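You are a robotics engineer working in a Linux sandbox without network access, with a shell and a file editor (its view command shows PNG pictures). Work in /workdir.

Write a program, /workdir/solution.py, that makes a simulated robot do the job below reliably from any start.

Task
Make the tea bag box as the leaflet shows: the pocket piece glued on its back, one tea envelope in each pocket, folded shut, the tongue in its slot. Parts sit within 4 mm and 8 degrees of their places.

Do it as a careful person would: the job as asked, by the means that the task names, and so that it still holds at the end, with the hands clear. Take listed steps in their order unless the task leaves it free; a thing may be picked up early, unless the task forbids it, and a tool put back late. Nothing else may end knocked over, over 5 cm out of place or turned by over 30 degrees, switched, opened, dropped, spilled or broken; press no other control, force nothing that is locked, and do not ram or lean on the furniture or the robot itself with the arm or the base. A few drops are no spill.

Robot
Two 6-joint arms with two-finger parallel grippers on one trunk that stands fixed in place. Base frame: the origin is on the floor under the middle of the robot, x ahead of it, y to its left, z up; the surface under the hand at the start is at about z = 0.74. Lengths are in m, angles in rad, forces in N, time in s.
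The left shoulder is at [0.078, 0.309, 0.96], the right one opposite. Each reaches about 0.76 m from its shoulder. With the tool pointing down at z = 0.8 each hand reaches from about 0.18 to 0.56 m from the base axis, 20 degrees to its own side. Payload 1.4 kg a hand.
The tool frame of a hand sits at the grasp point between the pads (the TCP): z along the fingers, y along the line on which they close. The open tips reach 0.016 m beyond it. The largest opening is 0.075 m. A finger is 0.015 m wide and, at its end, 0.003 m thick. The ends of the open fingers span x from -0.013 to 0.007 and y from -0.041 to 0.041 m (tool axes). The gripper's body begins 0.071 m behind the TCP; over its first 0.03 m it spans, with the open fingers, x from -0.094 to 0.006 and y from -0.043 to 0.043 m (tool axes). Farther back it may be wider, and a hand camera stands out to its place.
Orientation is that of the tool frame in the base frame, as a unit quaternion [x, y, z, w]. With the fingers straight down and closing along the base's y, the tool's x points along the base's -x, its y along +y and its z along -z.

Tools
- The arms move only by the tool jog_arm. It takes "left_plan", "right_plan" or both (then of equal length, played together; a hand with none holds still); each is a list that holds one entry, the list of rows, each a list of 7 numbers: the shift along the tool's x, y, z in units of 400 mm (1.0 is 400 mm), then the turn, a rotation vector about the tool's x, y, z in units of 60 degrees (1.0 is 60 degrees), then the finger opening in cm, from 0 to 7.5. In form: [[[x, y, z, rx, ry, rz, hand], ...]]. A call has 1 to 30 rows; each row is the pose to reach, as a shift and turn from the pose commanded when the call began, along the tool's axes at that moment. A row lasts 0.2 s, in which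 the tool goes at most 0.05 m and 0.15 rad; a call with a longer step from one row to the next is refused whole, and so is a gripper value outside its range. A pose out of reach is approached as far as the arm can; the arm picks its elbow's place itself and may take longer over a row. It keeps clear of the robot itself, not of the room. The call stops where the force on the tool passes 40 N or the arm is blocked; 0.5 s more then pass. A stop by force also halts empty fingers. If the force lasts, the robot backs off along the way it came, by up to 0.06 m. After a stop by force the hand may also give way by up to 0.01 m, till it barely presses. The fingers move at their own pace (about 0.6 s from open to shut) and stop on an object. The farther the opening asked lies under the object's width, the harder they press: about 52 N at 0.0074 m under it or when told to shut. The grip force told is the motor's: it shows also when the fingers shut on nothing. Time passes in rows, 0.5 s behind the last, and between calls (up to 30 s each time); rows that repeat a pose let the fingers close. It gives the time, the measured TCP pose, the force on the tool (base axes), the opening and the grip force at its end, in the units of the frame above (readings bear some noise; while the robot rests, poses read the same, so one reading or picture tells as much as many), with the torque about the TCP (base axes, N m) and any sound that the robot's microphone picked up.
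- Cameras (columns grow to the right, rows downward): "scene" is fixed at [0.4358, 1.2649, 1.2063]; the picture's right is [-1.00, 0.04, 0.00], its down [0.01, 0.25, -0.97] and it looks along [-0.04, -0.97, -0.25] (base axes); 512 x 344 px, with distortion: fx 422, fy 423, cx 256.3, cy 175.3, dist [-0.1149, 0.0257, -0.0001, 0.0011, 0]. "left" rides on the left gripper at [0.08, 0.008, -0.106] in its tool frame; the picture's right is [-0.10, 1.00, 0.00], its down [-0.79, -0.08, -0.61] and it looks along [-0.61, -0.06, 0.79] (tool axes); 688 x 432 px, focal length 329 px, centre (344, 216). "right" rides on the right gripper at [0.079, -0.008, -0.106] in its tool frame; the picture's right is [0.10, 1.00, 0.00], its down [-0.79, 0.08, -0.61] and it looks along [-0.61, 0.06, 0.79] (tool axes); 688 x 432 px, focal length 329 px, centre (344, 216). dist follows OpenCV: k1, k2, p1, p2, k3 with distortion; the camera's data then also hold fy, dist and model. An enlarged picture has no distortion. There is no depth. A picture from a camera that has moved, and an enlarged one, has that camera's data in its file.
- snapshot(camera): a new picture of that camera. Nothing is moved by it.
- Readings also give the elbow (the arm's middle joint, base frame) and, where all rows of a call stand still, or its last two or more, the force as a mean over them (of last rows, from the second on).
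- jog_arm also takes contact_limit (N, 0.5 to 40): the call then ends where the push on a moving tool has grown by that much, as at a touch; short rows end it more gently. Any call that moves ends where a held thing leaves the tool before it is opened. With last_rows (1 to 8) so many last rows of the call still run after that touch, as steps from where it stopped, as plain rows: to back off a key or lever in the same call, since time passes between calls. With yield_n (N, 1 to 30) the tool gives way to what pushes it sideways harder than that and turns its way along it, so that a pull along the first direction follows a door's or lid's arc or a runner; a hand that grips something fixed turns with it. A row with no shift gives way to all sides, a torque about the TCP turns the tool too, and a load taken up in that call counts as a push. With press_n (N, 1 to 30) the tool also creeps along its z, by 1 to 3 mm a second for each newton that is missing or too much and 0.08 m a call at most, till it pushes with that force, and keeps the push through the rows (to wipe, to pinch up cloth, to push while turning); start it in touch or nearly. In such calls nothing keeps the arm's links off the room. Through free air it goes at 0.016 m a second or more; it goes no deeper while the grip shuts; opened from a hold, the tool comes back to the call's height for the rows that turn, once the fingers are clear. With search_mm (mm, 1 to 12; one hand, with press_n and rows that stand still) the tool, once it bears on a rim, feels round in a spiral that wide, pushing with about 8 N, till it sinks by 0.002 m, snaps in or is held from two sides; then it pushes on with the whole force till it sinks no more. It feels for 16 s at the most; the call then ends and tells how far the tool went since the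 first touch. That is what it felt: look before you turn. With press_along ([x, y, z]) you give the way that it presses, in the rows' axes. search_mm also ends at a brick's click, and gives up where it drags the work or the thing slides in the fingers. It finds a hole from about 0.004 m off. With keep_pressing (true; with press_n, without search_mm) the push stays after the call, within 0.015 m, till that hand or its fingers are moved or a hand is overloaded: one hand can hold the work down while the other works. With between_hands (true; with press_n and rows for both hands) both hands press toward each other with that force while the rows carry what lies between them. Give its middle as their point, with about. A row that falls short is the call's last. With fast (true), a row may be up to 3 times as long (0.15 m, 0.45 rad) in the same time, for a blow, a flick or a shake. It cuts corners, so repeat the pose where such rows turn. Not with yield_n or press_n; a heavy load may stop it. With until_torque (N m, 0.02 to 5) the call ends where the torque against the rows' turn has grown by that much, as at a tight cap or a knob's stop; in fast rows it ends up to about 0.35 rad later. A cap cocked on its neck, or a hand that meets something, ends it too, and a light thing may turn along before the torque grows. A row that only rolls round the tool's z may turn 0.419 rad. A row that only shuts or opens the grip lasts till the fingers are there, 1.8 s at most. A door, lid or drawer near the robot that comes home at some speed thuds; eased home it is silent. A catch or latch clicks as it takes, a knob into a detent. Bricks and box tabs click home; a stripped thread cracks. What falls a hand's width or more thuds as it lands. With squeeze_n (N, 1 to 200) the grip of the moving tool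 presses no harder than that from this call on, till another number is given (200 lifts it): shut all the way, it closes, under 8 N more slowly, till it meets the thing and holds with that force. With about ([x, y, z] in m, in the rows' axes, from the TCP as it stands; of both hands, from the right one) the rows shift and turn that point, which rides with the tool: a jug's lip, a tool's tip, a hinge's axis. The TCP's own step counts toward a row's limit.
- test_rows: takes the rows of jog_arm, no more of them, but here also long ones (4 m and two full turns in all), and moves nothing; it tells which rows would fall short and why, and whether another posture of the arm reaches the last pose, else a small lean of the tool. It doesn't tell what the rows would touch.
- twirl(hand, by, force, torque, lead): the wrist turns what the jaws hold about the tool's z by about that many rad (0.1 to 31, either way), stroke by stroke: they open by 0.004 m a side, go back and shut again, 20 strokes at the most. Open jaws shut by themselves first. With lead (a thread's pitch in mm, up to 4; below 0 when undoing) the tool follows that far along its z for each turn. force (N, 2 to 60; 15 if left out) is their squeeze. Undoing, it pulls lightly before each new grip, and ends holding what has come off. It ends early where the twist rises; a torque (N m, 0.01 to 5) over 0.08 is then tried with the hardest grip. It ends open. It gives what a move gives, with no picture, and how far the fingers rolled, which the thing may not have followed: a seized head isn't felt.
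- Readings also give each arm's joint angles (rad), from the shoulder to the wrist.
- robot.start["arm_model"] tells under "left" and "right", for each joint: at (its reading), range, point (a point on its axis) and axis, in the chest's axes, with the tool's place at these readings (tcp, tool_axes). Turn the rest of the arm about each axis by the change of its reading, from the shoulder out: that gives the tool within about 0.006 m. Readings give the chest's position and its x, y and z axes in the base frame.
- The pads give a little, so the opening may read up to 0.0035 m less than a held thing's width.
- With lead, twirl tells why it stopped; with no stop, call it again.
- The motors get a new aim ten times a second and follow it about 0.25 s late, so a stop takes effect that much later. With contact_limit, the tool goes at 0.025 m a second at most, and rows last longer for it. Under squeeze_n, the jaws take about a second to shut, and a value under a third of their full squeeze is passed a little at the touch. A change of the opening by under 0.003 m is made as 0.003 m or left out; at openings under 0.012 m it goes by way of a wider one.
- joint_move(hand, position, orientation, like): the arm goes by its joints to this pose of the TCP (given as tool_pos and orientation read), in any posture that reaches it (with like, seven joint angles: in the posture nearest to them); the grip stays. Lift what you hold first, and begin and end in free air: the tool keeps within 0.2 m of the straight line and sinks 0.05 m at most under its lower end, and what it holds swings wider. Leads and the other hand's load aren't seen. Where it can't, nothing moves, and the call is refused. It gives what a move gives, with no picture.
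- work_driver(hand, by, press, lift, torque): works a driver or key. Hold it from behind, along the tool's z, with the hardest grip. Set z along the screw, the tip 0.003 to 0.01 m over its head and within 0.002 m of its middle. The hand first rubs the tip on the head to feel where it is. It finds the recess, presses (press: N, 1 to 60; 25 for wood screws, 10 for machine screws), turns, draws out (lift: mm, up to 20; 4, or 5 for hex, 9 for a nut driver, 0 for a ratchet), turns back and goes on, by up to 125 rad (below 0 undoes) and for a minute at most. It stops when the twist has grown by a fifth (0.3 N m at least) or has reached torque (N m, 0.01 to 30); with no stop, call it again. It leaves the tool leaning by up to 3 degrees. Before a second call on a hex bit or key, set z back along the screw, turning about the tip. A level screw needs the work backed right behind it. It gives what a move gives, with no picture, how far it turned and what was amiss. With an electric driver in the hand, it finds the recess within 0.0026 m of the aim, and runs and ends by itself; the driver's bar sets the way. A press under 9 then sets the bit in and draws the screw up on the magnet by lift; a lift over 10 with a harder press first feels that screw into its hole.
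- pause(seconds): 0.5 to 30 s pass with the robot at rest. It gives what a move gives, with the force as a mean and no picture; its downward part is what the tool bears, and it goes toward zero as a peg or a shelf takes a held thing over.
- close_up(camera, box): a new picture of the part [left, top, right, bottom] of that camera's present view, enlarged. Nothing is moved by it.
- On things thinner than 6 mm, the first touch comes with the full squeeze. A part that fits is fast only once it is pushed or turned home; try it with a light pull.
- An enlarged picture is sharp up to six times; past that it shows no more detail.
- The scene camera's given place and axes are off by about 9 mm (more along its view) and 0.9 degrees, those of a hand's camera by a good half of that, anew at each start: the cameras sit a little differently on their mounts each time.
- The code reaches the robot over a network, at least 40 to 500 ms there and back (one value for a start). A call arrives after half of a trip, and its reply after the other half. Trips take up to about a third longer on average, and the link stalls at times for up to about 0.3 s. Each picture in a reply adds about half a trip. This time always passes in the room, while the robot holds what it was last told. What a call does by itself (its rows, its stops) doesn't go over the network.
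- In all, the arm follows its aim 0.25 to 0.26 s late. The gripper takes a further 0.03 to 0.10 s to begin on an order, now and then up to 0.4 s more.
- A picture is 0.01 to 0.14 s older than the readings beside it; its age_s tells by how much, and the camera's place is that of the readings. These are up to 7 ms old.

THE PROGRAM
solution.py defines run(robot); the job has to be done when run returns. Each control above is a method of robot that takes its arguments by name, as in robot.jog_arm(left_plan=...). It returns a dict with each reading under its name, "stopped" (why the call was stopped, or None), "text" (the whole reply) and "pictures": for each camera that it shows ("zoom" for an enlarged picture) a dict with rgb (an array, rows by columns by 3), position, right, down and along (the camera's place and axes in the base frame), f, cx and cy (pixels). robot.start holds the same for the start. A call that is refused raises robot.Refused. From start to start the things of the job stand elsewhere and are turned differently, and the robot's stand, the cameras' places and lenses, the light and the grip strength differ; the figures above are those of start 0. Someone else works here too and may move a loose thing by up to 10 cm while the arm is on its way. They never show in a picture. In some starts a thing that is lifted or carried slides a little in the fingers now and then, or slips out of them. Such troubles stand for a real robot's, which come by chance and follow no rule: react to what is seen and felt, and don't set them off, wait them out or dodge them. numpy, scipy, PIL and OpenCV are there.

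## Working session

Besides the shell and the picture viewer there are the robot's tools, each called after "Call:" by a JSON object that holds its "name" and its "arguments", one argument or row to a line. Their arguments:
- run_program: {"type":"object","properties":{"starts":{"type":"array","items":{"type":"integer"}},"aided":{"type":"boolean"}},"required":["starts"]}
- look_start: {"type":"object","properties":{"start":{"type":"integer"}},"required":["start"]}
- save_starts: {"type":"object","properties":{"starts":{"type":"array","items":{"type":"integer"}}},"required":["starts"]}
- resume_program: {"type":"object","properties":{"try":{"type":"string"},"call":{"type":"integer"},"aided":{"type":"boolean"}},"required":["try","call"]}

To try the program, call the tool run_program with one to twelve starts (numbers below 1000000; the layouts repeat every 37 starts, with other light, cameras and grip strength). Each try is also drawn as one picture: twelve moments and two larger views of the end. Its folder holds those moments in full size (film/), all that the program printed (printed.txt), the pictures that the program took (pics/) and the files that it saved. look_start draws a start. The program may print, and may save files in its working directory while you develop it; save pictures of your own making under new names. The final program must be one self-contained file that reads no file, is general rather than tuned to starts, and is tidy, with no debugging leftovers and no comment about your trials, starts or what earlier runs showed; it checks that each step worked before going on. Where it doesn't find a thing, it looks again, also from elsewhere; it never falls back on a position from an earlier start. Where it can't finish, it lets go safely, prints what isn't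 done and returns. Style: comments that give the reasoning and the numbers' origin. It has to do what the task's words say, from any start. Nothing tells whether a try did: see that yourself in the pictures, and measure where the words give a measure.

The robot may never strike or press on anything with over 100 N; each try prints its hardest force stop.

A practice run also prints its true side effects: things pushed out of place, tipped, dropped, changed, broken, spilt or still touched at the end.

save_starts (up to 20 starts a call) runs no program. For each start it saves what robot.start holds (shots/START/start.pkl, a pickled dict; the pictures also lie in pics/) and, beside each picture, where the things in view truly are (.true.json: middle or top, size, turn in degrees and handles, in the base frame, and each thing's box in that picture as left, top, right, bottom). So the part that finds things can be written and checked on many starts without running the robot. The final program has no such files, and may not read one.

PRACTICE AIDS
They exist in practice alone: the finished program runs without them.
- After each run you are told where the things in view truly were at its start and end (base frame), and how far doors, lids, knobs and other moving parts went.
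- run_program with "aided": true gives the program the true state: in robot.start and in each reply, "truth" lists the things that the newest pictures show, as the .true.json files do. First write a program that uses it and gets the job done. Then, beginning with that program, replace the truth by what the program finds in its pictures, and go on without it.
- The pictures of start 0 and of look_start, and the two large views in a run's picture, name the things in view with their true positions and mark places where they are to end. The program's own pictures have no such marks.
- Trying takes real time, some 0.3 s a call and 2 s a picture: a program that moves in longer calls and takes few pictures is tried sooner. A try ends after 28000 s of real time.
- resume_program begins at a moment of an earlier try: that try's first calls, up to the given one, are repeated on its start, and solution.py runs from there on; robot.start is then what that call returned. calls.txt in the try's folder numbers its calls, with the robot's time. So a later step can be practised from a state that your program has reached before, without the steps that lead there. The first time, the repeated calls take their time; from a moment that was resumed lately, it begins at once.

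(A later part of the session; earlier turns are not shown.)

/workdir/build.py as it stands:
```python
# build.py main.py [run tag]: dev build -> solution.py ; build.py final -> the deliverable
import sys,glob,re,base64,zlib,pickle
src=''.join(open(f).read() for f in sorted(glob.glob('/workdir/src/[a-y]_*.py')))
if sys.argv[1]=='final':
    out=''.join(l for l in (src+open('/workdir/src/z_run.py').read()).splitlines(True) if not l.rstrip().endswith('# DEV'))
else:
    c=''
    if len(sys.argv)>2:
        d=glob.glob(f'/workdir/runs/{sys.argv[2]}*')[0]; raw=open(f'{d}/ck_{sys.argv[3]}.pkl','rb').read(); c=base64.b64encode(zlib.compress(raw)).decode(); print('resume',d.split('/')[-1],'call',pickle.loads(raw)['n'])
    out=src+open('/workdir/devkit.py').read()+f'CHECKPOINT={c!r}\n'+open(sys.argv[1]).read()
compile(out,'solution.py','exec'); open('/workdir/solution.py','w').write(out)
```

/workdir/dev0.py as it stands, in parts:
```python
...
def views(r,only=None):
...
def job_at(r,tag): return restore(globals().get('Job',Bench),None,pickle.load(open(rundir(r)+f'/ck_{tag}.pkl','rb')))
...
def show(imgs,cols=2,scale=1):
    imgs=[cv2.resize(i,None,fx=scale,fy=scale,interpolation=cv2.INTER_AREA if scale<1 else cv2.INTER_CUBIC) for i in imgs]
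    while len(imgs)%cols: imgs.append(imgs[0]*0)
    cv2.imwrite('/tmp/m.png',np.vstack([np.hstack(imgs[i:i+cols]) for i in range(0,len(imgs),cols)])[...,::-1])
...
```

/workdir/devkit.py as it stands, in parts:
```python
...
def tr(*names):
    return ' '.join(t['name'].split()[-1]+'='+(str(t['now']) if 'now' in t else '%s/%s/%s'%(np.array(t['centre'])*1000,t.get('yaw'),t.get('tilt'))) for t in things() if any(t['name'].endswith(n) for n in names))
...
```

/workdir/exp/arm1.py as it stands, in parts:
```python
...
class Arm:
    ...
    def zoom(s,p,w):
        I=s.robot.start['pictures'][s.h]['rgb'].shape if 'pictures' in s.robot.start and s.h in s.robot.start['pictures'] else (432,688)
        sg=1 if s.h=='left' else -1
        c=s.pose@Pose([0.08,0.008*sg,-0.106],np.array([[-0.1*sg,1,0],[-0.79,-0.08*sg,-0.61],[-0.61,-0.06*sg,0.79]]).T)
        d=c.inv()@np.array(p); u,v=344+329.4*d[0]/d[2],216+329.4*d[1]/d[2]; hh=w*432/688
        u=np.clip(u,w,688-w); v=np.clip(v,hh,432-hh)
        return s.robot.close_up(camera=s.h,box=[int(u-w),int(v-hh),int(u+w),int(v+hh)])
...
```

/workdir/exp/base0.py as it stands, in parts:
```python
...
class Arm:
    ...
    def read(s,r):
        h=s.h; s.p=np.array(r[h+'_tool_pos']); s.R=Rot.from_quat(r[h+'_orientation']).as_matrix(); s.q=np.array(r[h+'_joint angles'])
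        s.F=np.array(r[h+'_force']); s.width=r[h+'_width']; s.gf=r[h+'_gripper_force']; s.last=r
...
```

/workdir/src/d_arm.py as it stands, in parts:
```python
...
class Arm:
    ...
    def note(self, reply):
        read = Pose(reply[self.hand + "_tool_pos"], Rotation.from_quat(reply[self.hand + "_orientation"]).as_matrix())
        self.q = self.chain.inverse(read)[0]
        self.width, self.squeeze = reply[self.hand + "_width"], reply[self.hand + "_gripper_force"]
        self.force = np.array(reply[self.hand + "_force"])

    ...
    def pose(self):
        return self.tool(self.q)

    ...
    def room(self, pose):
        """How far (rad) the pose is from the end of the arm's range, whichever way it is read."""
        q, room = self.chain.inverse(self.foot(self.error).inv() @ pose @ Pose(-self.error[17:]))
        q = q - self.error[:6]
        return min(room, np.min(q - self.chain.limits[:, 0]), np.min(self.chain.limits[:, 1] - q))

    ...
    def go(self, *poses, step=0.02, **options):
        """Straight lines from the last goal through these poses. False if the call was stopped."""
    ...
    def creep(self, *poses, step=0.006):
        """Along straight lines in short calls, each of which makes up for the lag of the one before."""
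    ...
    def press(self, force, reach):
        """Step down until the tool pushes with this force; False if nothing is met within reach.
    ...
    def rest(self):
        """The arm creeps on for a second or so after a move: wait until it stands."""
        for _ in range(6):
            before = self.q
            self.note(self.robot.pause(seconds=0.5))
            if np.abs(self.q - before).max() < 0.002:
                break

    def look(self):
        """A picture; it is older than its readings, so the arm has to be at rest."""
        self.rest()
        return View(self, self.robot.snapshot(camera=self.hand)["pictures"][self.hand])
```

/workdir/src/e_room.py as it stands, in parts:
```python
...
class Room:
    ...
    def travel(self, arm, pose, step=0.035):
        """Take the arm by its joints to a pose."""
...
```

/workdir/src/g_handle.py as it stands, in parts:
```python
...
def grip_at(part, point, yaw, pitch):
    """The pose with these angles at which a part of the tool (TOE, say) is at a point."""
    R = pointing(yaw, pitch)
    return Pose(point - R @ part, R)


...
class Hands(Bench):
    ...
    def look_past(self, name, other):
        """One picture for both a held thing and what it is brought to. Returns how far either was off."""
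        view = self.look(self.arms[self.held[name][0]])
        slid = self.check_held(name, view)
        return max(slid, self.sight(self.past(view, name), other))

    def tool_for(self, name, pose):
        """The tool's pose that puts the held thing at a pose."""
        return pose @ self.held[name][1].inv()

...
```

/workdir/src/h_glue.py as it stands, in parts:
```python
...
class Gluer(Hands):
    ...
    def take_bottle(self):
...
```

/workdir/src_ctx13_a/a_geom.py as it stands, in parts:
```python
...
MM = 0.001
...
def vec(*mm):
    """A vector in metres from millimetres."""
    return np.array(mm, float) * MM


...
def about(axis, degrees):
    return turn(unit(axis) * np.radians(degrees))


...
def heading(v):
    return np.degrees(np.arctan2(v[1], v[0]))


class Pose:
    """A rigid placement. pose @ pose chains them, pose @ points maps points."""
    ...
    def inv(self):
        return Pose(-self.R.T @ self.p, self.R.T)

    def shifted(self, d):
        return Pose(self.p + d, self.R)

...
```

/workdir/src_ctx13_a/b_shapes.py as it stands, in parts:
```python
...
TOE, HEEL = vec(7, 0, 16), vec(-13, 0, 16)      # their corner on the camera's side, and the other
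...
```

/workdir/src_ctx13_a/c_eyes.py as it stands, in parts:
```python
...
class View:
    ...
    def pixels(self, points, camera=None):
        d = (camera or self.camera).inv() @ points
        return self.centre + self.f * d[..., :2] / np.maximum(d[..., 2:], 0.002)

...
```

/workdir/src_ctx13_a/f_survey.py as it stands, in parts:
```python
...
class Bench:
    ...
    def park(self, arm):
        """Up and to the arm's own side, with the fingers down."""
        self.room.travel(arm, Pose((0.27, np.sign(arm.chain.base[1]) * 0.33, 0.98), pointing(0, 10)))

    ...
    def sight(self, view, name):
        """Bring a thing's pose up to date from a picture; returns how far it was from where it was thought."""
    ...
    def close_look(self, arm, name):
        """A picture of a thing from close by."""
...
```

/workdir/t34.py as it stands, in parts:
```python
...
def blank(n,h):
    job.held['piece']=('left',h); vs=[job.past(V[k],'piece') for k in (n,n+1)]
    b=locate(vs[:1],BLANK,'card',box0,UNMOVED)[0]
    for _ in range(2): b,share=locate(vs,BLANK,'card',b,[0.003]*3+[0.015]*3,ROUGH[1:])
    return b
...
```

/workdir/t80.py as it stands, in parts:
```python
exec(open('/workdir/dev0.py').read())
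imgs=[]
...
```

Call:
{"name": "resume_program", "arguments": {
  "try": "083_start6",
  "call": 181,
  "aided": true
}}

```text
start 6: the program ran to its end; ended at 354 s after 79 calls; force stops 0; side effects: cozy glue is still touched; picture: runs/086_start6/film.png
truly, at the start (base frame, m): tea bag box middle [0.51, 0.035, 0.741], turned -47.0 degrees; pleated pocket piece middle [0.454, 0.349, 0.792], turned -91.0 degrees; tea envelope middle [0.565, -0.205, 0.782], turned -85.0 degrees; tea envelope middle [0.385, -0.22, 0.782], turned -85.0 degrees; tea envelope middle [0.475, -0.212, 0.782], turned -85.0 degrees; tea bag box bottom middle [0.463, -0.009, 0.741], turned to 0.0 degrees (shut 90.0, open 0.0); tea bag box front middle [0.417, -0.053, 0.741], turned to 0.0 degrees (shut 90.0, open 0.0); tea bag box top middle [0.558, 0.081, 0.741], turned to 0.0 degrees (shut 90.0, open 0.0); tea bag box flap middle [0.583, 0.105, 0.741], turned to 0.0 degrees (shut 90.0, open 0.0); tea bag box tongue middle [0.598, 0.118, 0.741], turned to 0.0 degrees (shut 90.0, open 0.0); glue board middle [0.512, 0.348, 0.765], turned -91.0 degrees; craft glue middle [0.597, 0.346, 0.814], turned -91.0 degrees; sachet board middle [0.475, -0.212, 0.753], turned -85.0 degrees
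truly, at the end (base frame, m): tea bag box middle [0.501, 0.026, 0.741], turned -47.0 degrees; pleated pocket piece middle [0.321, 0.193, 0.758], turned 162.0 degrees; tea envelope middle [0.565, -0.205, 0.782], turned -85.0 degrees; tea envelope middle [0.385, -0.22, 0.782], turned -85.0 degrees; tea envelope middle [0.475, -0.212, 0.782], turned -85.0 degrees; craft glue middle [0.262, 0.333, 0.955], turned -95.0 degrees; tea bag box front middle [0.407, -0.062, 0.741], turned to 0.0 degrees (shut 90.0, open 0.0); tea bag box bottom middle [0.453, -0.018, 0.741], turned to -0.0 degrees (shut 90.0, open 0.0); sachet board middle [0.475, -0.212, 0.753], turned -85.0 degrees; tea bag box top middle [0.549, 0.072, 0.741], turned to 0.2 degrees (shut 90.0, open 0.0); tea bag box flap middle [0.574, 0.095, 0.741], turned to -0.0 degrees (shut 90.0, open 0.0); tea bag box tongue middle [0.588, 0.109, 0.741], turned to -0.0 degrees (shut 90.0, open 0.0); glue board middle [0.512, 0.348, 0.765], turned -91.0 degrees; leaflet middle [0.834, -0.044, 0.873], turned -82.0 degrees
truly, parts that move: tea bag box bottom turns from 90 (shut) to 0 (open) degrees: 0 at the start, 0 to 0 on the way, -0 at the end; tea bag box front turns from 90 (shut) to 0 (open) degrees: 0 at the start, 0 to 0 on the way, 0 at the end; tea bag box top turns from 90 (shut) to 0 (open) degrees: 0 at the start, 0 to 0.2 on the way, 0.2 at the end; tea bag box flap turns from 90 (shut) to 0 (open) degrees: 0 at the start, 0 to 0 on the way, -0 at the end; tea bag box tongue turns from 90 (shut) to 0 (open) degrees: 0 at the start, 0 to 0 on the way, -0 at the end
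```

```bash
cd /workdir && cat > m36.py <<'E'
def twist(job,tag,force,d=20,u=163):
    arm=job.right; blank=job.where['box']
    def tips(v):
        point=blank@vec(u,v,0); return grip_at(HEEL,point,heading(point-arm.chain.base),20)
    arm.opening=0; job.room.travel(arm,tips(-d/2).shifted(Z*.03)); job.look(arm); note(tag,'before',tr('box'))
    arm.creep(tips(-d/2).shifted(Z*.004),step=.015); arm.press(force,.012)
    for v in np.linspace(-d/2,d*1.2,5)[1:]:
        arm.go(tips(v).shifted(Z*(arm.goal@HEEL-blank.p)[2])); arm.press(force,.004); note('   ',arm.force)
    arm.go(arm.goal.shifted(Z*.03)); job.look(arm); note(tag,'after',tr('box'))
def bead(job,v,u0,u1):
    arm=job.left; ahead=heading(job.where['box'].p-arm.chain.base)
    def nozzle(u,w): return job.tool_for('bottle',Pose(job.where['box']@vec(u,v,w),about(Z,ahead)))
    job.room.travel(arm,nozzle(u0,40)); job.look_past('bottle','box'); arm.creep(nozzle(u0,8),step=.015); arm.creep(nozzle(u0,2),step=.002); arm.rest()
    if u1!=u0: arm.creep(nozzle(u1,1.8),step=.008)
    arm.go(nozzle(u1,15)); job.look(arm)
def main(job):
    job.take_bottle()
    for b in VARIANT: bead(job,*b)
    job.park(job.left); job.robot.pause(seconds=30)
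    for f in (5,12,22): twist(job,f,f)
VARIANT=[(-18,-25,25)]
E
python3 build.py m36.py 083_start6 s2
```

```text
resume 083_start6 call 181
```

Call:
{"name": "resume_program", "arguments": {
  "try": "083_start6",
  "call": 181,
  "aided": true
}}

```text
start 6: the program ran to its end; ended at 400 s after 134 calls; force stops 0; side effects: cozy glue is still touched; picture: runs/087_start6/film.png
truly, at the start (base frame, m): tea bag box middle [0.51, 0.035, 0.741], turned -47.0 degrees; pleated pocket piece middle [0.454, 0.349, 0.792], turned -91.0 degrees; tea envelope middle [0.565, -0.205, 0.782], turned -85.0 degrees; tea envelope middle [0.385, -0.22, 0.782], turned -85.0 degrees; tea envelope middle [0.475, -0.212, 0.782], turned -85.0 degrees; tea bag box bottom middle [0.463, -0.009, 0.741], turned to 0.0 degrees (shut 90.0, open 0.0); tea bag box front middle [0.417, -0.053, 0.741], turned to 0.0 degrees (shut 90.0, open 0.0); tea bag box top middle [0.558, 0.081, 0.741], turned to 0.0 degrees (shut 90.0, open 0.0); tea bag box flap middle [0.583, 0.105, 0.741], turned to 0.0 degrees (shut 90.0, open 0.0); tea bag box tongue middle [0.598, 0.118, 0.741], turned to 0.0 degrees (shut 90.0, open 0.0); glue board middle [0.512, 0.348, 0.765], turned -91.0 degrees; craft glue middle [0.597, 0.346, 0.814], turned -91.0 degrees; sachet board middle [0.475, -0.212, 0.753], turned -85.0 degrees
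truly, at the end (base frame, m): tea bag box middle [0.512, 0.034, 0.741], turned -46.0 degrees; pleated pocket piece middle [0.321, 0.193, 0.758], turned 162.0 degrees; tea envelope middle [0.565, -0.205, 0.782], turned -85.0 degrees; tea envelope middle [0.385, -0.22, 0.782], turned -85.0 degrees; tea envelope middle [0.475, -0.212, 0.782], turned -85.0 degrees; craft glue middle [0.26, 0.332, 0.955], turned -95.0 degrees; tea bag box front middle [0.419, -0.054, 0.741], turned to -0.1 degrees (shut 90.0, open 0.0); tea bag box bottom middle [0.465, -0.011, 0.741], turned to 0.0 degrees (shut 90.0, open 0.0); sachet board middle [0.475, -0.212, 0.753], turned -85.0 degrees; tea bag box top middle [0.56, 0.08, 0.741], turned to 0.2 degrees (shut 90.0, open 0.0); tea bag box flap middle [0.585, 0.103, 0.741], turned to -0.0 degrees (shut 90.0, open 0.0); tea bag box tongue middle [0.599, 0.117, 0.741], turned to -0.0 degrees (shut 90.0, open 0.0); glue board middle [0.512, 0.348, 0.765], turned -91.0 degrees; leaflet middle [0.834, -0.044, 0.873], turned -82.0 degrees
truly, parts that move: tea bag box bottom turns from 90 (shut) to 0 (open) degrees: 0 at the start, 0 to 0 on the way, 0 at the end; tea bag box front turns from 90 (shut) to 0 (open) degrees: 0 at the start, -0.1 to 0 on the way, -0.1 at the end; tea bag box top turns from 90 (shut) to 0 (open) degrees: 0 at the start, 0 to 0.2 on the way, 0.2 at the end; tea bag box flap turns from 90 (shut) to 0 (open) degrees: 0 at the start, 0 to 0 on the way, -0 at the end; tea bag box tongue turns from 90 (shut) to 0 (open) degrees: 0 at the start, 0 to 0 on the way, -0 at the end
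```

```bash
cd /workdir && ./o 087 200 | tail -22
```

```text
/workdir/runs/087_start6
#197 t264   shut on bottle 0.0288 26.6 [2.4 1.1 2.6]
#205 t272   held bottle 0.7139 ([44.3  0.1 73.2] mm, [   0.2 -149.8    0.6] deg) [0.67 0.13 2.44] [-0.52 -0.17 0.31]
#230 t331 5 before box=[510.  35. 741.]/-47.0/0
#236 t336     [-3.1 -1.7 8.8]
#239 t339     [-4.7 -3.1 11.3]
#242 t341     [-1.3 -1.8 8.9]
#245 t344     [-1.9 -0.7 8.4]
#249 t347 5 after box=[512.  34. 741.]/-46.0/0
#252 t349 12 before box=[512.  34. 741.]/-46.0/0
#261 t357     [-3.6 -0.6 14.8]
#265 t360     [-7. 0.4 18.9]
#268 t362     [-5.9 2.2 15.1]
#271 t365     [-5.9 2.4 15.5]
#274 t367 12 after box=[512.  34. 741.]/-46.0/0
#277 t369 22 before box=[512.  34. 741.]/-46.0/0
#292 t382     [-4.3 -2. 26.2]
#299 t387     [-7.9 -2.4 29.9]
#305 t392     [-9.8 -0.7 26.6]
#311 t397     [-8. -0.3 24.6]
#315 t400 22 after box=[512.  34. 741.]/-46.0/0
#315 t400 end cpu 2.1074
```

```bash
cd /workdir && cat > m37.py <<'E'
def drag(job,tag,d,u=65):
    arm=job.right; blank=job.where['box']
    def tips(pose,u):
        point=pose@vec(u,0,0); return grip_at(HEEL,point,heading(point-arm.chain.base),20)
    arm.opening=0; job.room.travel(arm,tips(blank,u).shifted(Z*.05)); job.look(arm); note(tag,'before',tr('box'))
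    arm.creep(tips(blank,u).shifted(Z*.004),step=.015); arm.press(5,.012); d=blank.R@vec(*d,0)
    for share in np.linspace(0,1,5)[1:]:
        arm.go(tips(blank.shifted(d*share),u).shifted(Z*(arm.goal@HEEL-blank.p)[2])); arm.press(5,.004)
    arm.go(arm.goal.shifted(Z*.05)); job.look(arm); note(tag,'after',tr('box')); job.sight(job.close_look(arm,'box'),'box'); job.park(arm)
def bead(job,box,v,u0,u1):
    arm=job.left; ahead=heading(box.p-arm.chain.base)
    def nozzle(u,w): return job.tool_for('bottle',Pose(box@vec(u,v,w),about(Z,ahead)))
    job.room.travel(arm,nozzle(u0,40)); job.look_past('bottle','box'); arm.creep(nozzle(u0,8),step=.015); arm.creep(nozzle(u0,2),step=.002); arm.rest()
    if u1!=u0: arm.creep(nozzle(u1,1.8),step=.008)
    arm.go(nozzle(u1,15)); job.look(arm)
def main(job):
    job.sight(job.close_look(job.left,'box'),'box'); old=job.where['box']; job.park(job.left)
    drag(job,'shift',(10,-32),25); note('old frame in new',job.where['box'].inv()@old)
    job.take_bottle(); bead(job,old,-18,-4,28)
    job.park(job.left); job.robot.pause(seconds=30); drag(job,'test',(25,0),115)
E
python3 build.py m37.py 083_start6 s2
```

```text
resume 083_start6 call 181
```

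Call:
{"name": "resume_program", "arguments": {
  "try": "083_start6",
  "call": 181,
  "aided": true
}}

```text
start 6: the program ran to its end; ended at 406 s after 125 calls; force stops 0; side effects: cozy glue is still touched; picture: runs/088_start6/film.png
truly, at the start (base frame, m): tea bag box middle [0.51, 0.035, 0.741], turned -47.0 degrees; pleated pocket piece middle [0.454, 0.349, 0.792], turned -91.0 degrees; tea envelope middle [0.565, -0.205, 0.782], turned -85.0 degrees; tea envelope middle [0.385, -0.22, 0.782], turned -85.0 degrees; tea envelope middle [0.475, -0.212, 0.782], turned -85.0 degrees; tea bag box bottom middle [0.463, -0.009, 0.741], turned to 0.0 degrees (shut 90.0, open 0.0); tea bag box front middle [0.417, -0.053, 0.741], turned to 0.0 degrees (shut 90.0, open 0.0); tea bag box top middle [0.558, 0.081, 0.741], turned to 0.0 degrees (shut 90.0, open 0.0); tea bag box flap middle [0.583, 0.105, 0.741], turned to 0.0 degrees (shut 90.0, open 0.0); tea bag box tongue middle [0.598, 0.118, 0.741], turned to 0.0 degrees (shut 90.0, open 0.0); glue board middle [0.512, 0.348, 0.765], turned -91.0 degrees; craft glue middle [0.597, 0.346, 0.814], turned -91.0 degrees; sachet board middle [0.475, -0.212, 0.753], turned -85.0 degrees
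truly, at the end (base frame, m): tea bag box middle [0.49, 0.034, 0.741], turned -47.0 degrees; pleated pocket piece middle [0.321, 0.193, 0.758], turned 162.0 degrees; tea envelope middle [0.565, -0.205, 0.782], turned -85.0 degrees; tea envelope middle [0.385, -0.22, 0.782], turned -85.0 degrees; tea envelope middle [0.475, -0.212, 0.782], turned -85.0 degrees; craft glue middle [0.262, 0.334, 0.955], turned -94.0 degrees; sachet board middle [0.475, -0.212, 0.753], turned -85.0 degrees; glue board middle [0.512, 0.348, 0.765], turned -91.0 degrees; tea bag box front middle [0.395, -0.053, 0.741], turned to 0.0 degrees (shut 90.0, open 0.0); tea bag box bottom middle [0.442, -0.01, 0.741], turned to -0.0 degrees (shut 90.0, open 0.0); tea bag box top middle [0.538, 0.079, 0.741], turned to 0.2 degrees (shut 90.0, open 0.0); tea bag box flap middle [0.564, 0.102, 0.741], turned to -0.0 degrees (shut 90.0, open 0.0); tea bag box tongue middle [0.578, 0.116, 0.741], turned to -0.0 degrees (shut 90.0, open 0.0)
truly, parts that move: tea bag box bottom turns from 90 (shut) to 0 (open) degrees: 0 at the start, 0 to 0.1 on the way, -0 at the end; tea bag box front turns from 90 (shut) to 0 (open) degrees: 0 at the start, 0 to 0 on the way, 0 at the end; tea bag box top turns from 90 (shut) to 0 (open) degrees: 0 at the start, 0 to 0.2 on the way, 0.2 at the end; tea bag box flap turns from 90 (shut) to 0 (open) degrees: 0 at the start, 0 to 0 on the way, -0 at the end; tea bag box tongue turns from 90 (shut) to 0 (open) degrees: 0 at the start, 0 to 0 on the way, -0 at the end
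```

```bash
cd /workdir && ./o 088 200 | tail -12
```

```text
/workdir/runs/088_start6
#190 t259 shift before box=[510.  35. 741.]/-47.0/0
#219 t284 shift after box=[498.  43. 741.]/-47.0/0
#224 t292 old frame in new ([-3.7 14.7 -0.5] mm, [ 0.2 -0.3  0.7] deg)
#247 t314   shut on bottle 0.0288 26.4 [-0.8 -0.8 0. ]
#254 t320   held bottle 0.7124 ([41.6  0.1 71.8] mm, [   0.1 -150.1    0.5] deg) [-1.03 0.06 1.83] [-0.61 -0.27 0.31]
#278 t379 test before box=[498.  43. 741.]/-47.0/0
#301 t398 test after box=[490.  34. 741.]/-47.0/0
#306 t406 end cpu 3.2059
```

```bash
cd /workdir; ls runs | head -12; ls runs/001*/pics runs/002*/pics | head -40; python3 -c "import mujoco" 2>&1 | tail -1
```

```text
002_start0
003_start0
004_start0
005_start0
007_start0
008_start0
009_start0
010_start0
011_start0
012_start0
013_start0
014_start0
runs/002_start0/pics:
000_left.json
000_left.png
000_right.json
000_right.png
000_scene.json
000_scene.png
001_zoom.json
001_zoom.png
002_zoom.json
002_zoom.png
003_zoom.json
003_zoom.pngls: cannot access 'runs/001*/pics': No such file or directory
```

```bash
cd /workdir && ls runs/002_start0/pics/*.png runs/003_start0/pics/*.png pics | head -60; python3 - <<'E'
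import cv2,glob,numpy as np
fs=sorted(glob.glob('/workdir/runs/002_start0/pics/*zoom.png'))[:12]
ims=[cv2.resize(cv2.imread(f),(344,216)) for f in fs]
while len(ims)%4: ims.append(ims[0]*0)
cv2.imwrite('/tmp/m.png',np.vstack([np.hstack(ims[i:i+4]) for i in range(0,len(ims),4)])); print(fs)
E
```

```text
runs/002_start0/pics/000_left.png
runs/002_start0/pics/000_right.png
runs/002_start0/pics/000_scene.png
runs/002_start0/pics/001_zoom.png
runs/002_start0/pics/002_zoom.png
runs/002_start0/pics/003_zoom.png
runs/003_start0/pics/000_left.png
runs/003_start0/pics/000_right.png
runs/003_start0/pics/000_scene.png

pics:
['/workdir/runs/002_start0/pics/001_zoom.png', '/workdir/runs/002_start0/pics/002_zoom.png', '/workdir/runs/002_start0/pics/003_zoom.png']
```

View /workdir/runs/002_start0/pics/001_zoom.png

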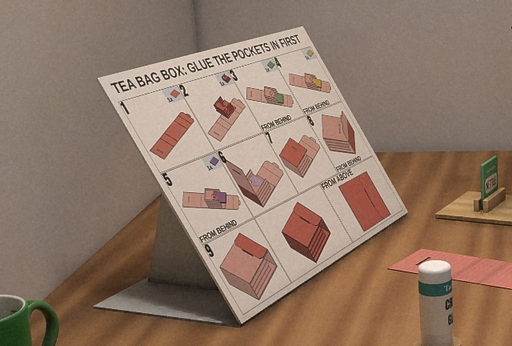

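```bash
cd /workdir && sed -i 's/^VARIANT=.*/VARIANT=[(-27,-28,28),(-9,-28,28),(27,-28,28)]/' m35.py && python3 build.py m35.py 083_start6 s2
```

```text
resume 083_start6 call 181
```

Call:
{"name": "resume_program", "arguments": {
  "try": "083_start6",
  "call": 181,
  "aided": true
}}

```text
start 6: the program ran to its end; ended at 403 s after 126 calls; force stops 0; side effects: cozy glue is still touched; picture: runs/089_start6/film.png
truly, at the start (base frame, m): tea bag box middle [0.51, 0.035, 0.741], turned -47.0 degrees; pleated pocket piece middle [0.454, 0.349, 0.792], turned -91.0 degrees; tea envelope middle [0.565, -0.205, 0.782], turned -85.0 degrees; tea envelope middle [0.385, -0.22, 0.782], turned -85.0 degrees; tea envelope middle [0.475, -0.212, 0.782], turned -85.0 degrees; tea bag box bottom middle [0.463, -0.009, 0.741], turned to 0.0 degrees (shut 90.0, open 0.0); tea bag box front middle [0.417, -0.053, 0.741], turned to 0.0 degrees (shut 90.0, open 0.0); tea bag box top middle [0.558, 0.081, 0.741], turned to 0.0 degrees (shut 90.0, open 0.0); tea bag box flap middle [0.583, 0.105, 0.741], turned to 0.0 degrees (shut 90.0, open 0.0); tea bag box tongue middle [0.598, 0.118, 0.741], turned to 0.0 degrees (shut 90.0, open 0.0); glue board middle [0.512, 0.348, 0.765], turned -91.0 degrees; craft glue middle [0.597, 0.346, 0.814], turned -91.0 degrees; sachet board middle [0.475, -0.212, 0.753], turned -85.0 degrees
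truly, at the end (base frame, m): tea bag box middle [0.51, 0.034, 0.741], turned -47.0 degrees; pleated pocket piece middle [0.321, 0.193, 0.758], turned 162.0 degrees; tea envelope middle [0.565, -0.205, 0.782], turned -85.0 degrees; tea envelope middle [0.385, -0.22, 0.782], turned -85.0 degrees; tea envelope middle [0.475, -0.212, 0.782], turned -85.0 degrees; craft glue middle [0.264, 0.331, 0.953], turned -95.0 degrees; tea bag box front middle [0.416, -0.054, 0.741], turned to -0.0 degrees (shut 90.0, open 0.0); tea bag box bottom middle [0.462, -0.011, 0.741], turned to 0.0 degrees (shut 90.0, open 0.0); sachet board middle [0.475, -0.212, 0.753], turned -85.0 degrees; tea bag box top middle [0.557, 0.079, 0.741], turned to 0.2 degrees (shut 90.0, open 0.0); tea bag box flap middle [0.583, 0.103, 0.741], turned to -0.0 degrees (shut 90.0, open 0.0); tea bag box tongue middle [0.597, 0.117, 0.741], turned to -0.0 degrees (shut 90.0, open 0.0); glue board middle [0.512, 0.348, 0.765], turned -91.0 degrees; leaflet middle [0.834, -0.044, 0.873], turned -82.0 degrees
truly, parts that move: tea bag box bottom turns from 90 (shut) to 0 (open) degrees: 0 at the start, 0 to 0.1 on the way, 0 at the end; tea bag box front turns from 90 (shut) to 0 (open) degrees: 0 at the start, 0 to 0 on the way, -0 at the end; tea bag box top turns from 90 (shut) to 0 (open) degrees: 0 at the start, 0 to 0.2 on the way, 0.2 at the end; tea bag box flap turns from 90 (shut) to 0 (open) degrees: 0 at the start, 0 to 0 on the way, -0 at the end; tea bag box tongue turns from 90 (shut) to 0 (open) degrees: 0 at the start, 0 to 0 on the way, -0 at the end
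```

```bash
cd /workdir && cat > t81.py <<'E'
exec(open('/workdir/dev0.py').read())
job=job_at('083_start6','s3'); box=job.where['box']
def top(v,ur=(-55,55),vr=(-45,45),s=3):
    us=np.arange(*ur,1/s); vs=np.arange(*vr,1/s)[::-1]
    P=np.dstack([*np.meshgrid(us,vs),np.zeros((len(vs),len(us)))])*MM
    px=v.pixels((box@P.reshape(-1,3))).reshape(len(vs),len(us),2).astype('f4')
    return cv2.remap(v.rgb,px[...,0],px[...,1],cv2.INTER_CUBIC)
ims=[]
for r in ('084','085','086','087','088','089'):
    V=views(r+'_start6'); ks=[k for k in V if V[k].arm.hand=='right']; k=ks[0] if r!='088' else ks[3]
    im=top(V[k]); cv2.putText(im,r,(2,14),0,.5,(255,255,0)); ims.append(im)
show(ims,3)
E
python3 t81.py
```

```text
(no output)
```

View /tmp/m.png

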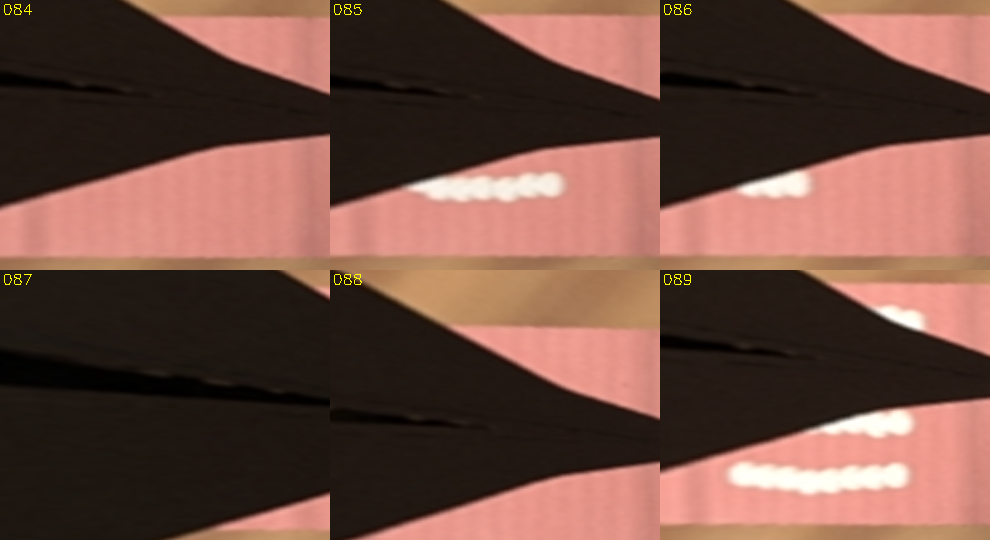

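```bash
cd /workdir && cat > t81.py <<'E'
exec(open('/workdir/dev0.py').read())
job=job_at('083_start6','s3'); box=job.where['box']
def top(v,ur=(-55,55),vr=(-45,45),s=3):
    us=np.arange(*ur,1/s); vs=np.arange(*vr,1/s)[::-1]
    P=np.dstack([*np.meshgrid(us,vs),np.zeros((len(vs),len(us)))])*MM
    px=v.pixels((box@P.reshape(-1,3))).reshape(len(vs),len(us),2).astype('f4')
    return cv2.remap(v.rgb,px[...,0],px[...,1],cv2.INTER_CUBIC)
ims=[]
for r in ('084','087','088','081'):
    V=views(r+'_start6'); ks=[k for k in V if V[k].arm.hand=='left']; k=ks[-1]
    if r in('088','081'): k=max(V)
    im=top(V[k]); cv2.putText(im,r,(2,14),0,.5,(255,255,0)); ims.append(im)
show(ims,4)
E
python3 t81.py; ./o 081 200 | tail -14
```

```text
/workdir/runs/081_start6
#177 t247 control before box=[510.  35. 741.]/-47.0/0
#197 t264 control after box=[504.  29. 741.]/-47.0/0
#217 t287   shut on bottle 0.0288 26.6 [ 0.1 -0.2 1.1]
#225 t295   held bottle 0.7078 ([41.9  0.  72.7] mm, [  -0.2 -149.8    0.6] deg) [-0.14 0.04 2.47] [-0.61 0.09 0.35]
#248 t352 force None before box=[504.  29. 741.]/-47.0/0
#260 t362 force None after box=[512.  35. 741.]/-47.0/0
#277 t382 pressed [-0.72 0.4 -1.01] [0. 0.3 8.1]
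#292 t431 force 2 before box=[512.  35. 741.]/-47.0/0
#313 t449 force 2 after box=[507.  30. 741.]/-47.0/0
#349 t485 pressed [ 23.49 -14.23 -9.85] [ 1.1 -1.2 11. ]
#368 t540 force 10 before box=[507.  30. 741.]/-47.0/0
#384 t554 force 10 after box=[513.  35. 741.]/-47.0/0
#389 t561 end cpu 3.5293
```

View /tmp/m.png

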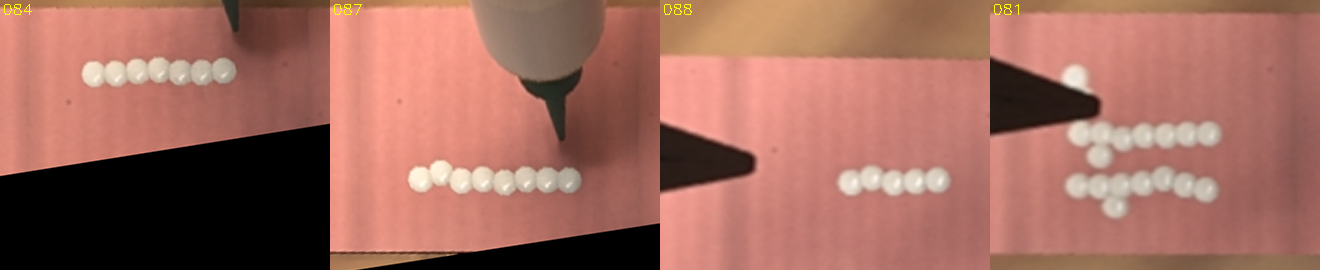

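```bash
cd /workdir && cat > m38.py <<'E'
def drag(job,tag,d,u=65):
    arm=job.right; blank=job.where['box']
    def tips(pose,u):
        point=pose@vec(u,0,0); return grip_at(HEEL,point,heading(point-arm.chain.base),20)
    arm.opening=0; job.room.travel(arm,tips(blank,u).shifted(Z*.03))
    arm.creep(tips(blank,u).shifted(Z*.004),step=.015); arm.press(5,.012); d=blank.R@vec(*d,0)
    for share in np.linspace(0,1,3)[1:]:
        arm.go(tips(blank.shifted(d*share),u).shifted(Z*(arm.goal@HEEL-blank.p)[2])); arm.press(5,.004)
    arm.go(arm.goal.shifted(Z*.03)); job.look(arm); note(tag,'after',tr('box'))
def bead(job,box,v,u0,u1):
    arm=job.left; ahead=heading(box.p-arm.chain.base)
    def nozzle(u,w): return job.tool_for('bottle',Pose(box@vec(u,v,w),about(Z,ahead)))
    job.room.travel(arm,nozzle(u0,20)); arm.creep(nozzle(u0,8),step=.015); arm.creep(nozzle(u0,2),step=.002); arm.rest()
    if u1!=u0: arm.creep(nozzle(u1,1.8),step=.008)
    arm.go(nozzle(u1,15))
def main(job):
    job.park(job.left); drag(job,'shift',(20,0),115); job.sight(job.close_look(job.right,'box'),'box'); job.park(job.right)
    job.take_bottle(); job.room.travel(job.left,job.left.goal.shifted(vec(-60,-250,0))); job.look_past('bottle','box')
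    for v in(-27,-9,9,27): bead(job,job.where['box'],v,-30,30)
    job.look(job.left); job.park(job.left)
    for k in range(14):
        job.robot.pause(seconds=8); s=1 if k%2 else -1; drag(job,k,(22*s,(k%3-1)*6),115)
E
python3 build.py m38.py 083_start6 s2
```

```text
resume 083_start6 call 181
```

Call:
{"name": "resume_program", "arguments": {
  "try": "083_start6",
  "call": 181,
  "aided": true
}}

```text
start 6: the program ran to its end; ended at 673 s after 343 calls; force stops 0; side effects: cozy glue is still touched; picture: runs/090_start6/film.png
truly, at the start (base frame, m): tea bag box middle [0.51, 0.035, 0.741], turned -47.0 degrees; pleated pocket piece middle [0.454, 0.349, 0.792], turned -91.0 degrees; tea envelope middle [0.565, -0.205, 0.782], turned -85.0 degrees; tea envelope middle [0.385, -0.22, 0.782], turned -85.0 degrees; tea envelope middle [0.475, -0.212, 0.782], turned -85.0 degrees; tea bag box bottom middle [0.463, -0.009, 0.741], turned to 0.0 degrees (shut 90.0, open 0.0); tea bag box front middle [0.417, -0.053, 0.741], turned to 0.0 degrees (shut 90.0, open 0.0); tea bag box top middle [0.558, 0.081, 0.741], turned to 0.0 degrees (shut 90.0, open 0.0); tea bag box flap middle [0.583, 0.105, 0.741], turned to 0.0 degrees (shut 90.0, open 0.0); tea bag box tongue middle [0.598, 0.118, 0.741], turned to 0.0 degrees (shut 90.0, open 0.0); glue board middle [0.512, 0.348, 0.765], turned -91.0 degrees; craft glue middle [0.597, 0.346, 0.814], turned -91.0 degrees; sachet board middle [0.475, -0.212, 0.753], turned -85.0 degrees
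truly, at the end (base frame, m): tea bag box middle [0.505, 0.03, 0.741], turned -47.0 degrees; pleated pocket piece middle [0.321, 0.193, 0.758], turned 162.0 degrees; tea envelope middle [0.565, -0.205, 0.782], turned -85.0 degrees; tea envelope middle [0.385, -0.22, 0.782], turned -85.0 degrees; tea envelope middle [0.475, -0.212, 0.782], turned -85.0 degrees; craft glue middle [0.258, 0.333, 0.952], turned -96.0 degrees; tea bag box front middle [0.412, -0.059, 0.741], turned to 0.0 degrees (shut 90.0, open 0.0); tea bag box bottom middle [0.458, -0.015, 0.741], turned to -0.0 degrees (shut 90.0, open 0.0); sachet board middle [0.475, -0.212, 0.753], turned -85.0 degrees; tea bag box top middle [0.553, 0.075, 0.741], turned to 0.0 degrees (shut 90.0, open 0.0); tea bag box flap middle [0.578, 0.099, 0.741], turned to -0.0 degrees (shut 90.0, open 0.0); tea bag box tongue middle [0.593, 0.112, 0.741], turned to -0.0 degrees (shut 90.0, open 0.0); glue board middle [0.511, 0.348, 0.765], turned -91.0 degrees; leaflet middle [0.834, -0.044, 0.873], turned -82.0 degrees
truly, parts that move: tea bag box bottom turns from 90 (shut) to 0 (open) degrees: 0 at the start, 0 to 0 on the way, -0 at the end; tea bag box front turns from 90 (shut) to 0 (open) degrees: 0 at the start, 0 to 0 on the way, 0 at the end; tea bag box top turns from 90 (shut) to 0 (open) degrees: 0 at the start, 0 to 0.1 on the way, 0 at the end; tea bag box flap turns from 90 (shut) to 0 (open) degrees: 0 at the start, 0 to 0 on the way, -0 at the end; tea bag box tongue turns from 90 (shut) to 0 (open) degrees: 0 at the start, 0 to 0 on the way, -0 at the end
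```

```bash
cd /workdir && ./o 090 200 | tail -19
```

```text
/workdir/runs/090_start6
#199 t264 shift after box=[505.  30. 741.]/-47.0/0
#228 t296   shut on bottle 0.0285 26.6 [2.5 0. 3.1]
#235 t302   held bottle 0.7147 ([44.3 -0.5 73.4] mm, [  -0.1 -149.9    0. ] deg) [ 0.46 -0.53 2.76] [-0.14 -0.33 0.03]
#318 t400 0 after box=[505.  30. 741.]/-47.0/0
#336 t423 1 after box=[505.  30. 741.]/-47.0/0
#350 t443 2 after box=[505.  30. 741.]/-47.0/0
#369 t466 3 after box=[505.  30. 741.]/-47.0/0
#382 t485 4 after box=[505.  30. 741.]/-47.0/0
#400 t507 5 after box=[505.  30. 741.]/-47.0/0
#410 t523 6 after box=[505.  30. 741.]/-47.0/0
#428 t546 7 after box=[505.  30. 741.]/-47.0/0
#440 t564 8 after box=[505.  30. 741.]/-47.0/0
#459 t588 9 after box=[505.  30. 741.]/-47.0/0
#473 t607 10 after box=[505.  30. 741.]/-47.0/0
#494 t632 11 after box=[505.  30. 741.]/-47.0/0
#505 t649 12 after box=[505.  30. 741.]/-47.0/0
#524 t673 13 after box=[505.  30. 741.]/-47.0/0
#524 t673 end cpu 4.5532
```

```bash
cd /workdir && python3 - <<'E'
s=open('m38.py').read()
s=s[:s.index('def main')]+'''def main(job):
    job.take_bottle(); job.room.travel(job.left,job.tool_for('bottle',Pose(job.where['box']@vec(0,0,60),about(Z,heading(job.where['box'].p-job.left.chain.base))))); job.look_past('bottle','box')
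    for v in(-27,-9,9,27): bead(job,job.where['box'],v,-30,30)
    job.look(job.left); note(tr('box')); job.park(job.left)
    for k in range(6):
        job.robot.pause(seconds=15); s=1 if k%2 else -1; drag(job,k,(22*s,(k%3-1)*6),115)
'''
open('m39.py','w').write(s)
E
python3 build.py m39.py 083_start8 s2
```

```text
resume 083_start8 call 163
```

Call:
{"name": "resume_program", "arguments": {
  "try": "083_start8",
  "call": 163,
  "aided": true
}}

```text
start 8: the program ran to its end; ended at 533 s after 174 calls; force stops 0; side effects: cozy glue is still touched; picture: runs/091_start8/film.png
truly, at the start (base frame, m): tea bag box middle [0.347, -0.015, 0.741], turned 42.0 degrees; pleated pocket piece middle [0.293, 0.246, 0.792], turned -81.0 degrees; tea envelope middle [0.466, -0.256, 0.782], turned -88.0 degrees; tea envelope middle [0.286, -0.262, 0.782], turned -88.0 degrees; tea envelope middle [0.376, -0.259, 0.782], turned -88.0 degrees; tea bag box top middle [0.303, 0.034, 0.741], turned to 0.0 degrees (shut 90.0, open 0.0); tea bag box flap middle [0.28, 0.06, 0.741], turned to 0.0 degrees (shut 90.0, open 0.0); tea bag box tongue middle [0.267, 0.074, 0.741], turned to 0.0 degrees (shut 90.0, open 0.0); sachet board middle [0.376, -0.259, 0.753], turned -88.0 degrees; craft glue middle [0.434, 0.268, 0.814], turned -81.0 degrees; tea bag box bottom middle [0.391, -0.064, 0.741], turned to 0.0 degrees (shut 90.0, open 0.0); glue board middle [0.35, 0.255, 0.765], turned -81.0 degrees; tea bag box front middle [0.433, -0.111, 0.741], turned to 0.0 degrees (shut 90.0, open 0.0); leaflet middle [0.723, -0.143, 0.873], turned -71.0 degrees
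truly, at the end (base frame, m): tea bag box middle [0.35, -0.018, 0.741], turned 42.0 degrees; pleated pocket piece middle [0.397, 0.129, 0.758], turned 134.0 degrees; tea envelope middle [0.466, -0.256, 0.782], turned -88.0 degrees; tea envelope middle [0.286, -0.262, 0.782], turned -88.0 degrees; tea envelope middle [0.376, -0.259, 0.782], turned -88.0 degrees; craft glue middle [0.276, 0.328, 0.95], turned -78.0 degrees; tea bag box front middle [0.435, -0.114, 0.741], turned to 0.0 degrees (shut 90.0, open 0.0); tea bag box bottom middle [0.393, -0.067, 0.741], turned to 0.0 degrees (shut 90.0, open 0.0); sachet board middle [0.376, -0.259, 0.753], turned -88.0 degrees; tea bag box top middle [0.306, 0.031, 0.741], turned to 0.2 degrees (shut 90.0, open 0.0); tea bag box flap middle [0.283, 0.057, 0.741], turned to -0.0 degrees (shut 90.0, open 0.0); glue board middle [0.35, 0.255, 0.765], turned -81.0 degrees; leaflet middle [0.723, -0.143, 0.873], turned -71.0 degrees; tea towel middle [0.576, 0.517, 0.761], its own corners [[0.457, 0.588, 0.747], [0.457, 0.432, 0.759], [0.693, 0.446, 0.747], [0.693, 0.587, 0.747]], 32% lying open; linen tray middle [0.575, 0.515, 0.76], turned -90.0 degrees
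truly, parts that move: tea bag box top turns from 90 (shut) to 0 (open) degrees: 0 at the start, 0 to 0.2 on the way, 0.2 at the end; tea bag box flap turns from 90 (shut) to 0 (open) degrees: 0 at the start, 0 to 0 on the way, -0 at the end; tea bag box tongue turns from 90 (shut) to 0 (open) degrees: 0 at the start, 0 to 0 on the way, -0 at the end; tea bag box bottom turns from 90 (shut) to 0 (open) degrees: 0 at the start, 0 to 0.1 on the way, 0 at the end; tea bag box front turns from 90 (shut) to 0 (open) degrees: 0 at the start, 0 to 0.1 on the way, 0 at the end
```

```bash
cd /workdir && ./o 091 200 | tail -10
```

```text
#176 t271   shut on bottle 0.0286 25.8 [-1.7 -0.2 1.9]
#183 t278   held bottle 0.6921 ([41.7  0.2 71.3] mm, [  -0.1 -150.8    0.2] deg) [0.12 0.17 1.04] [ 0.13 -0.93 -0.09]
#253 t359 box=[350. -18. 741.]/42.0/0
#270 t395 0 after box=[350. -18. 741.]/42.0/0
#284 t423 1 after box=[350. -18. 741.]/42.0/0
#299 t452 2 after box=[350. -18. 741.]/42.0/0
#313 t480 3 after box=[350. -18. 741.]/42.0/0
#324 t505 4 after box=[350. -18. 741.]/42.0/0
#337 t532 5 after box=[350. -18. 741.]/42.0/0
#337 t532 end cpu 2.9659
```

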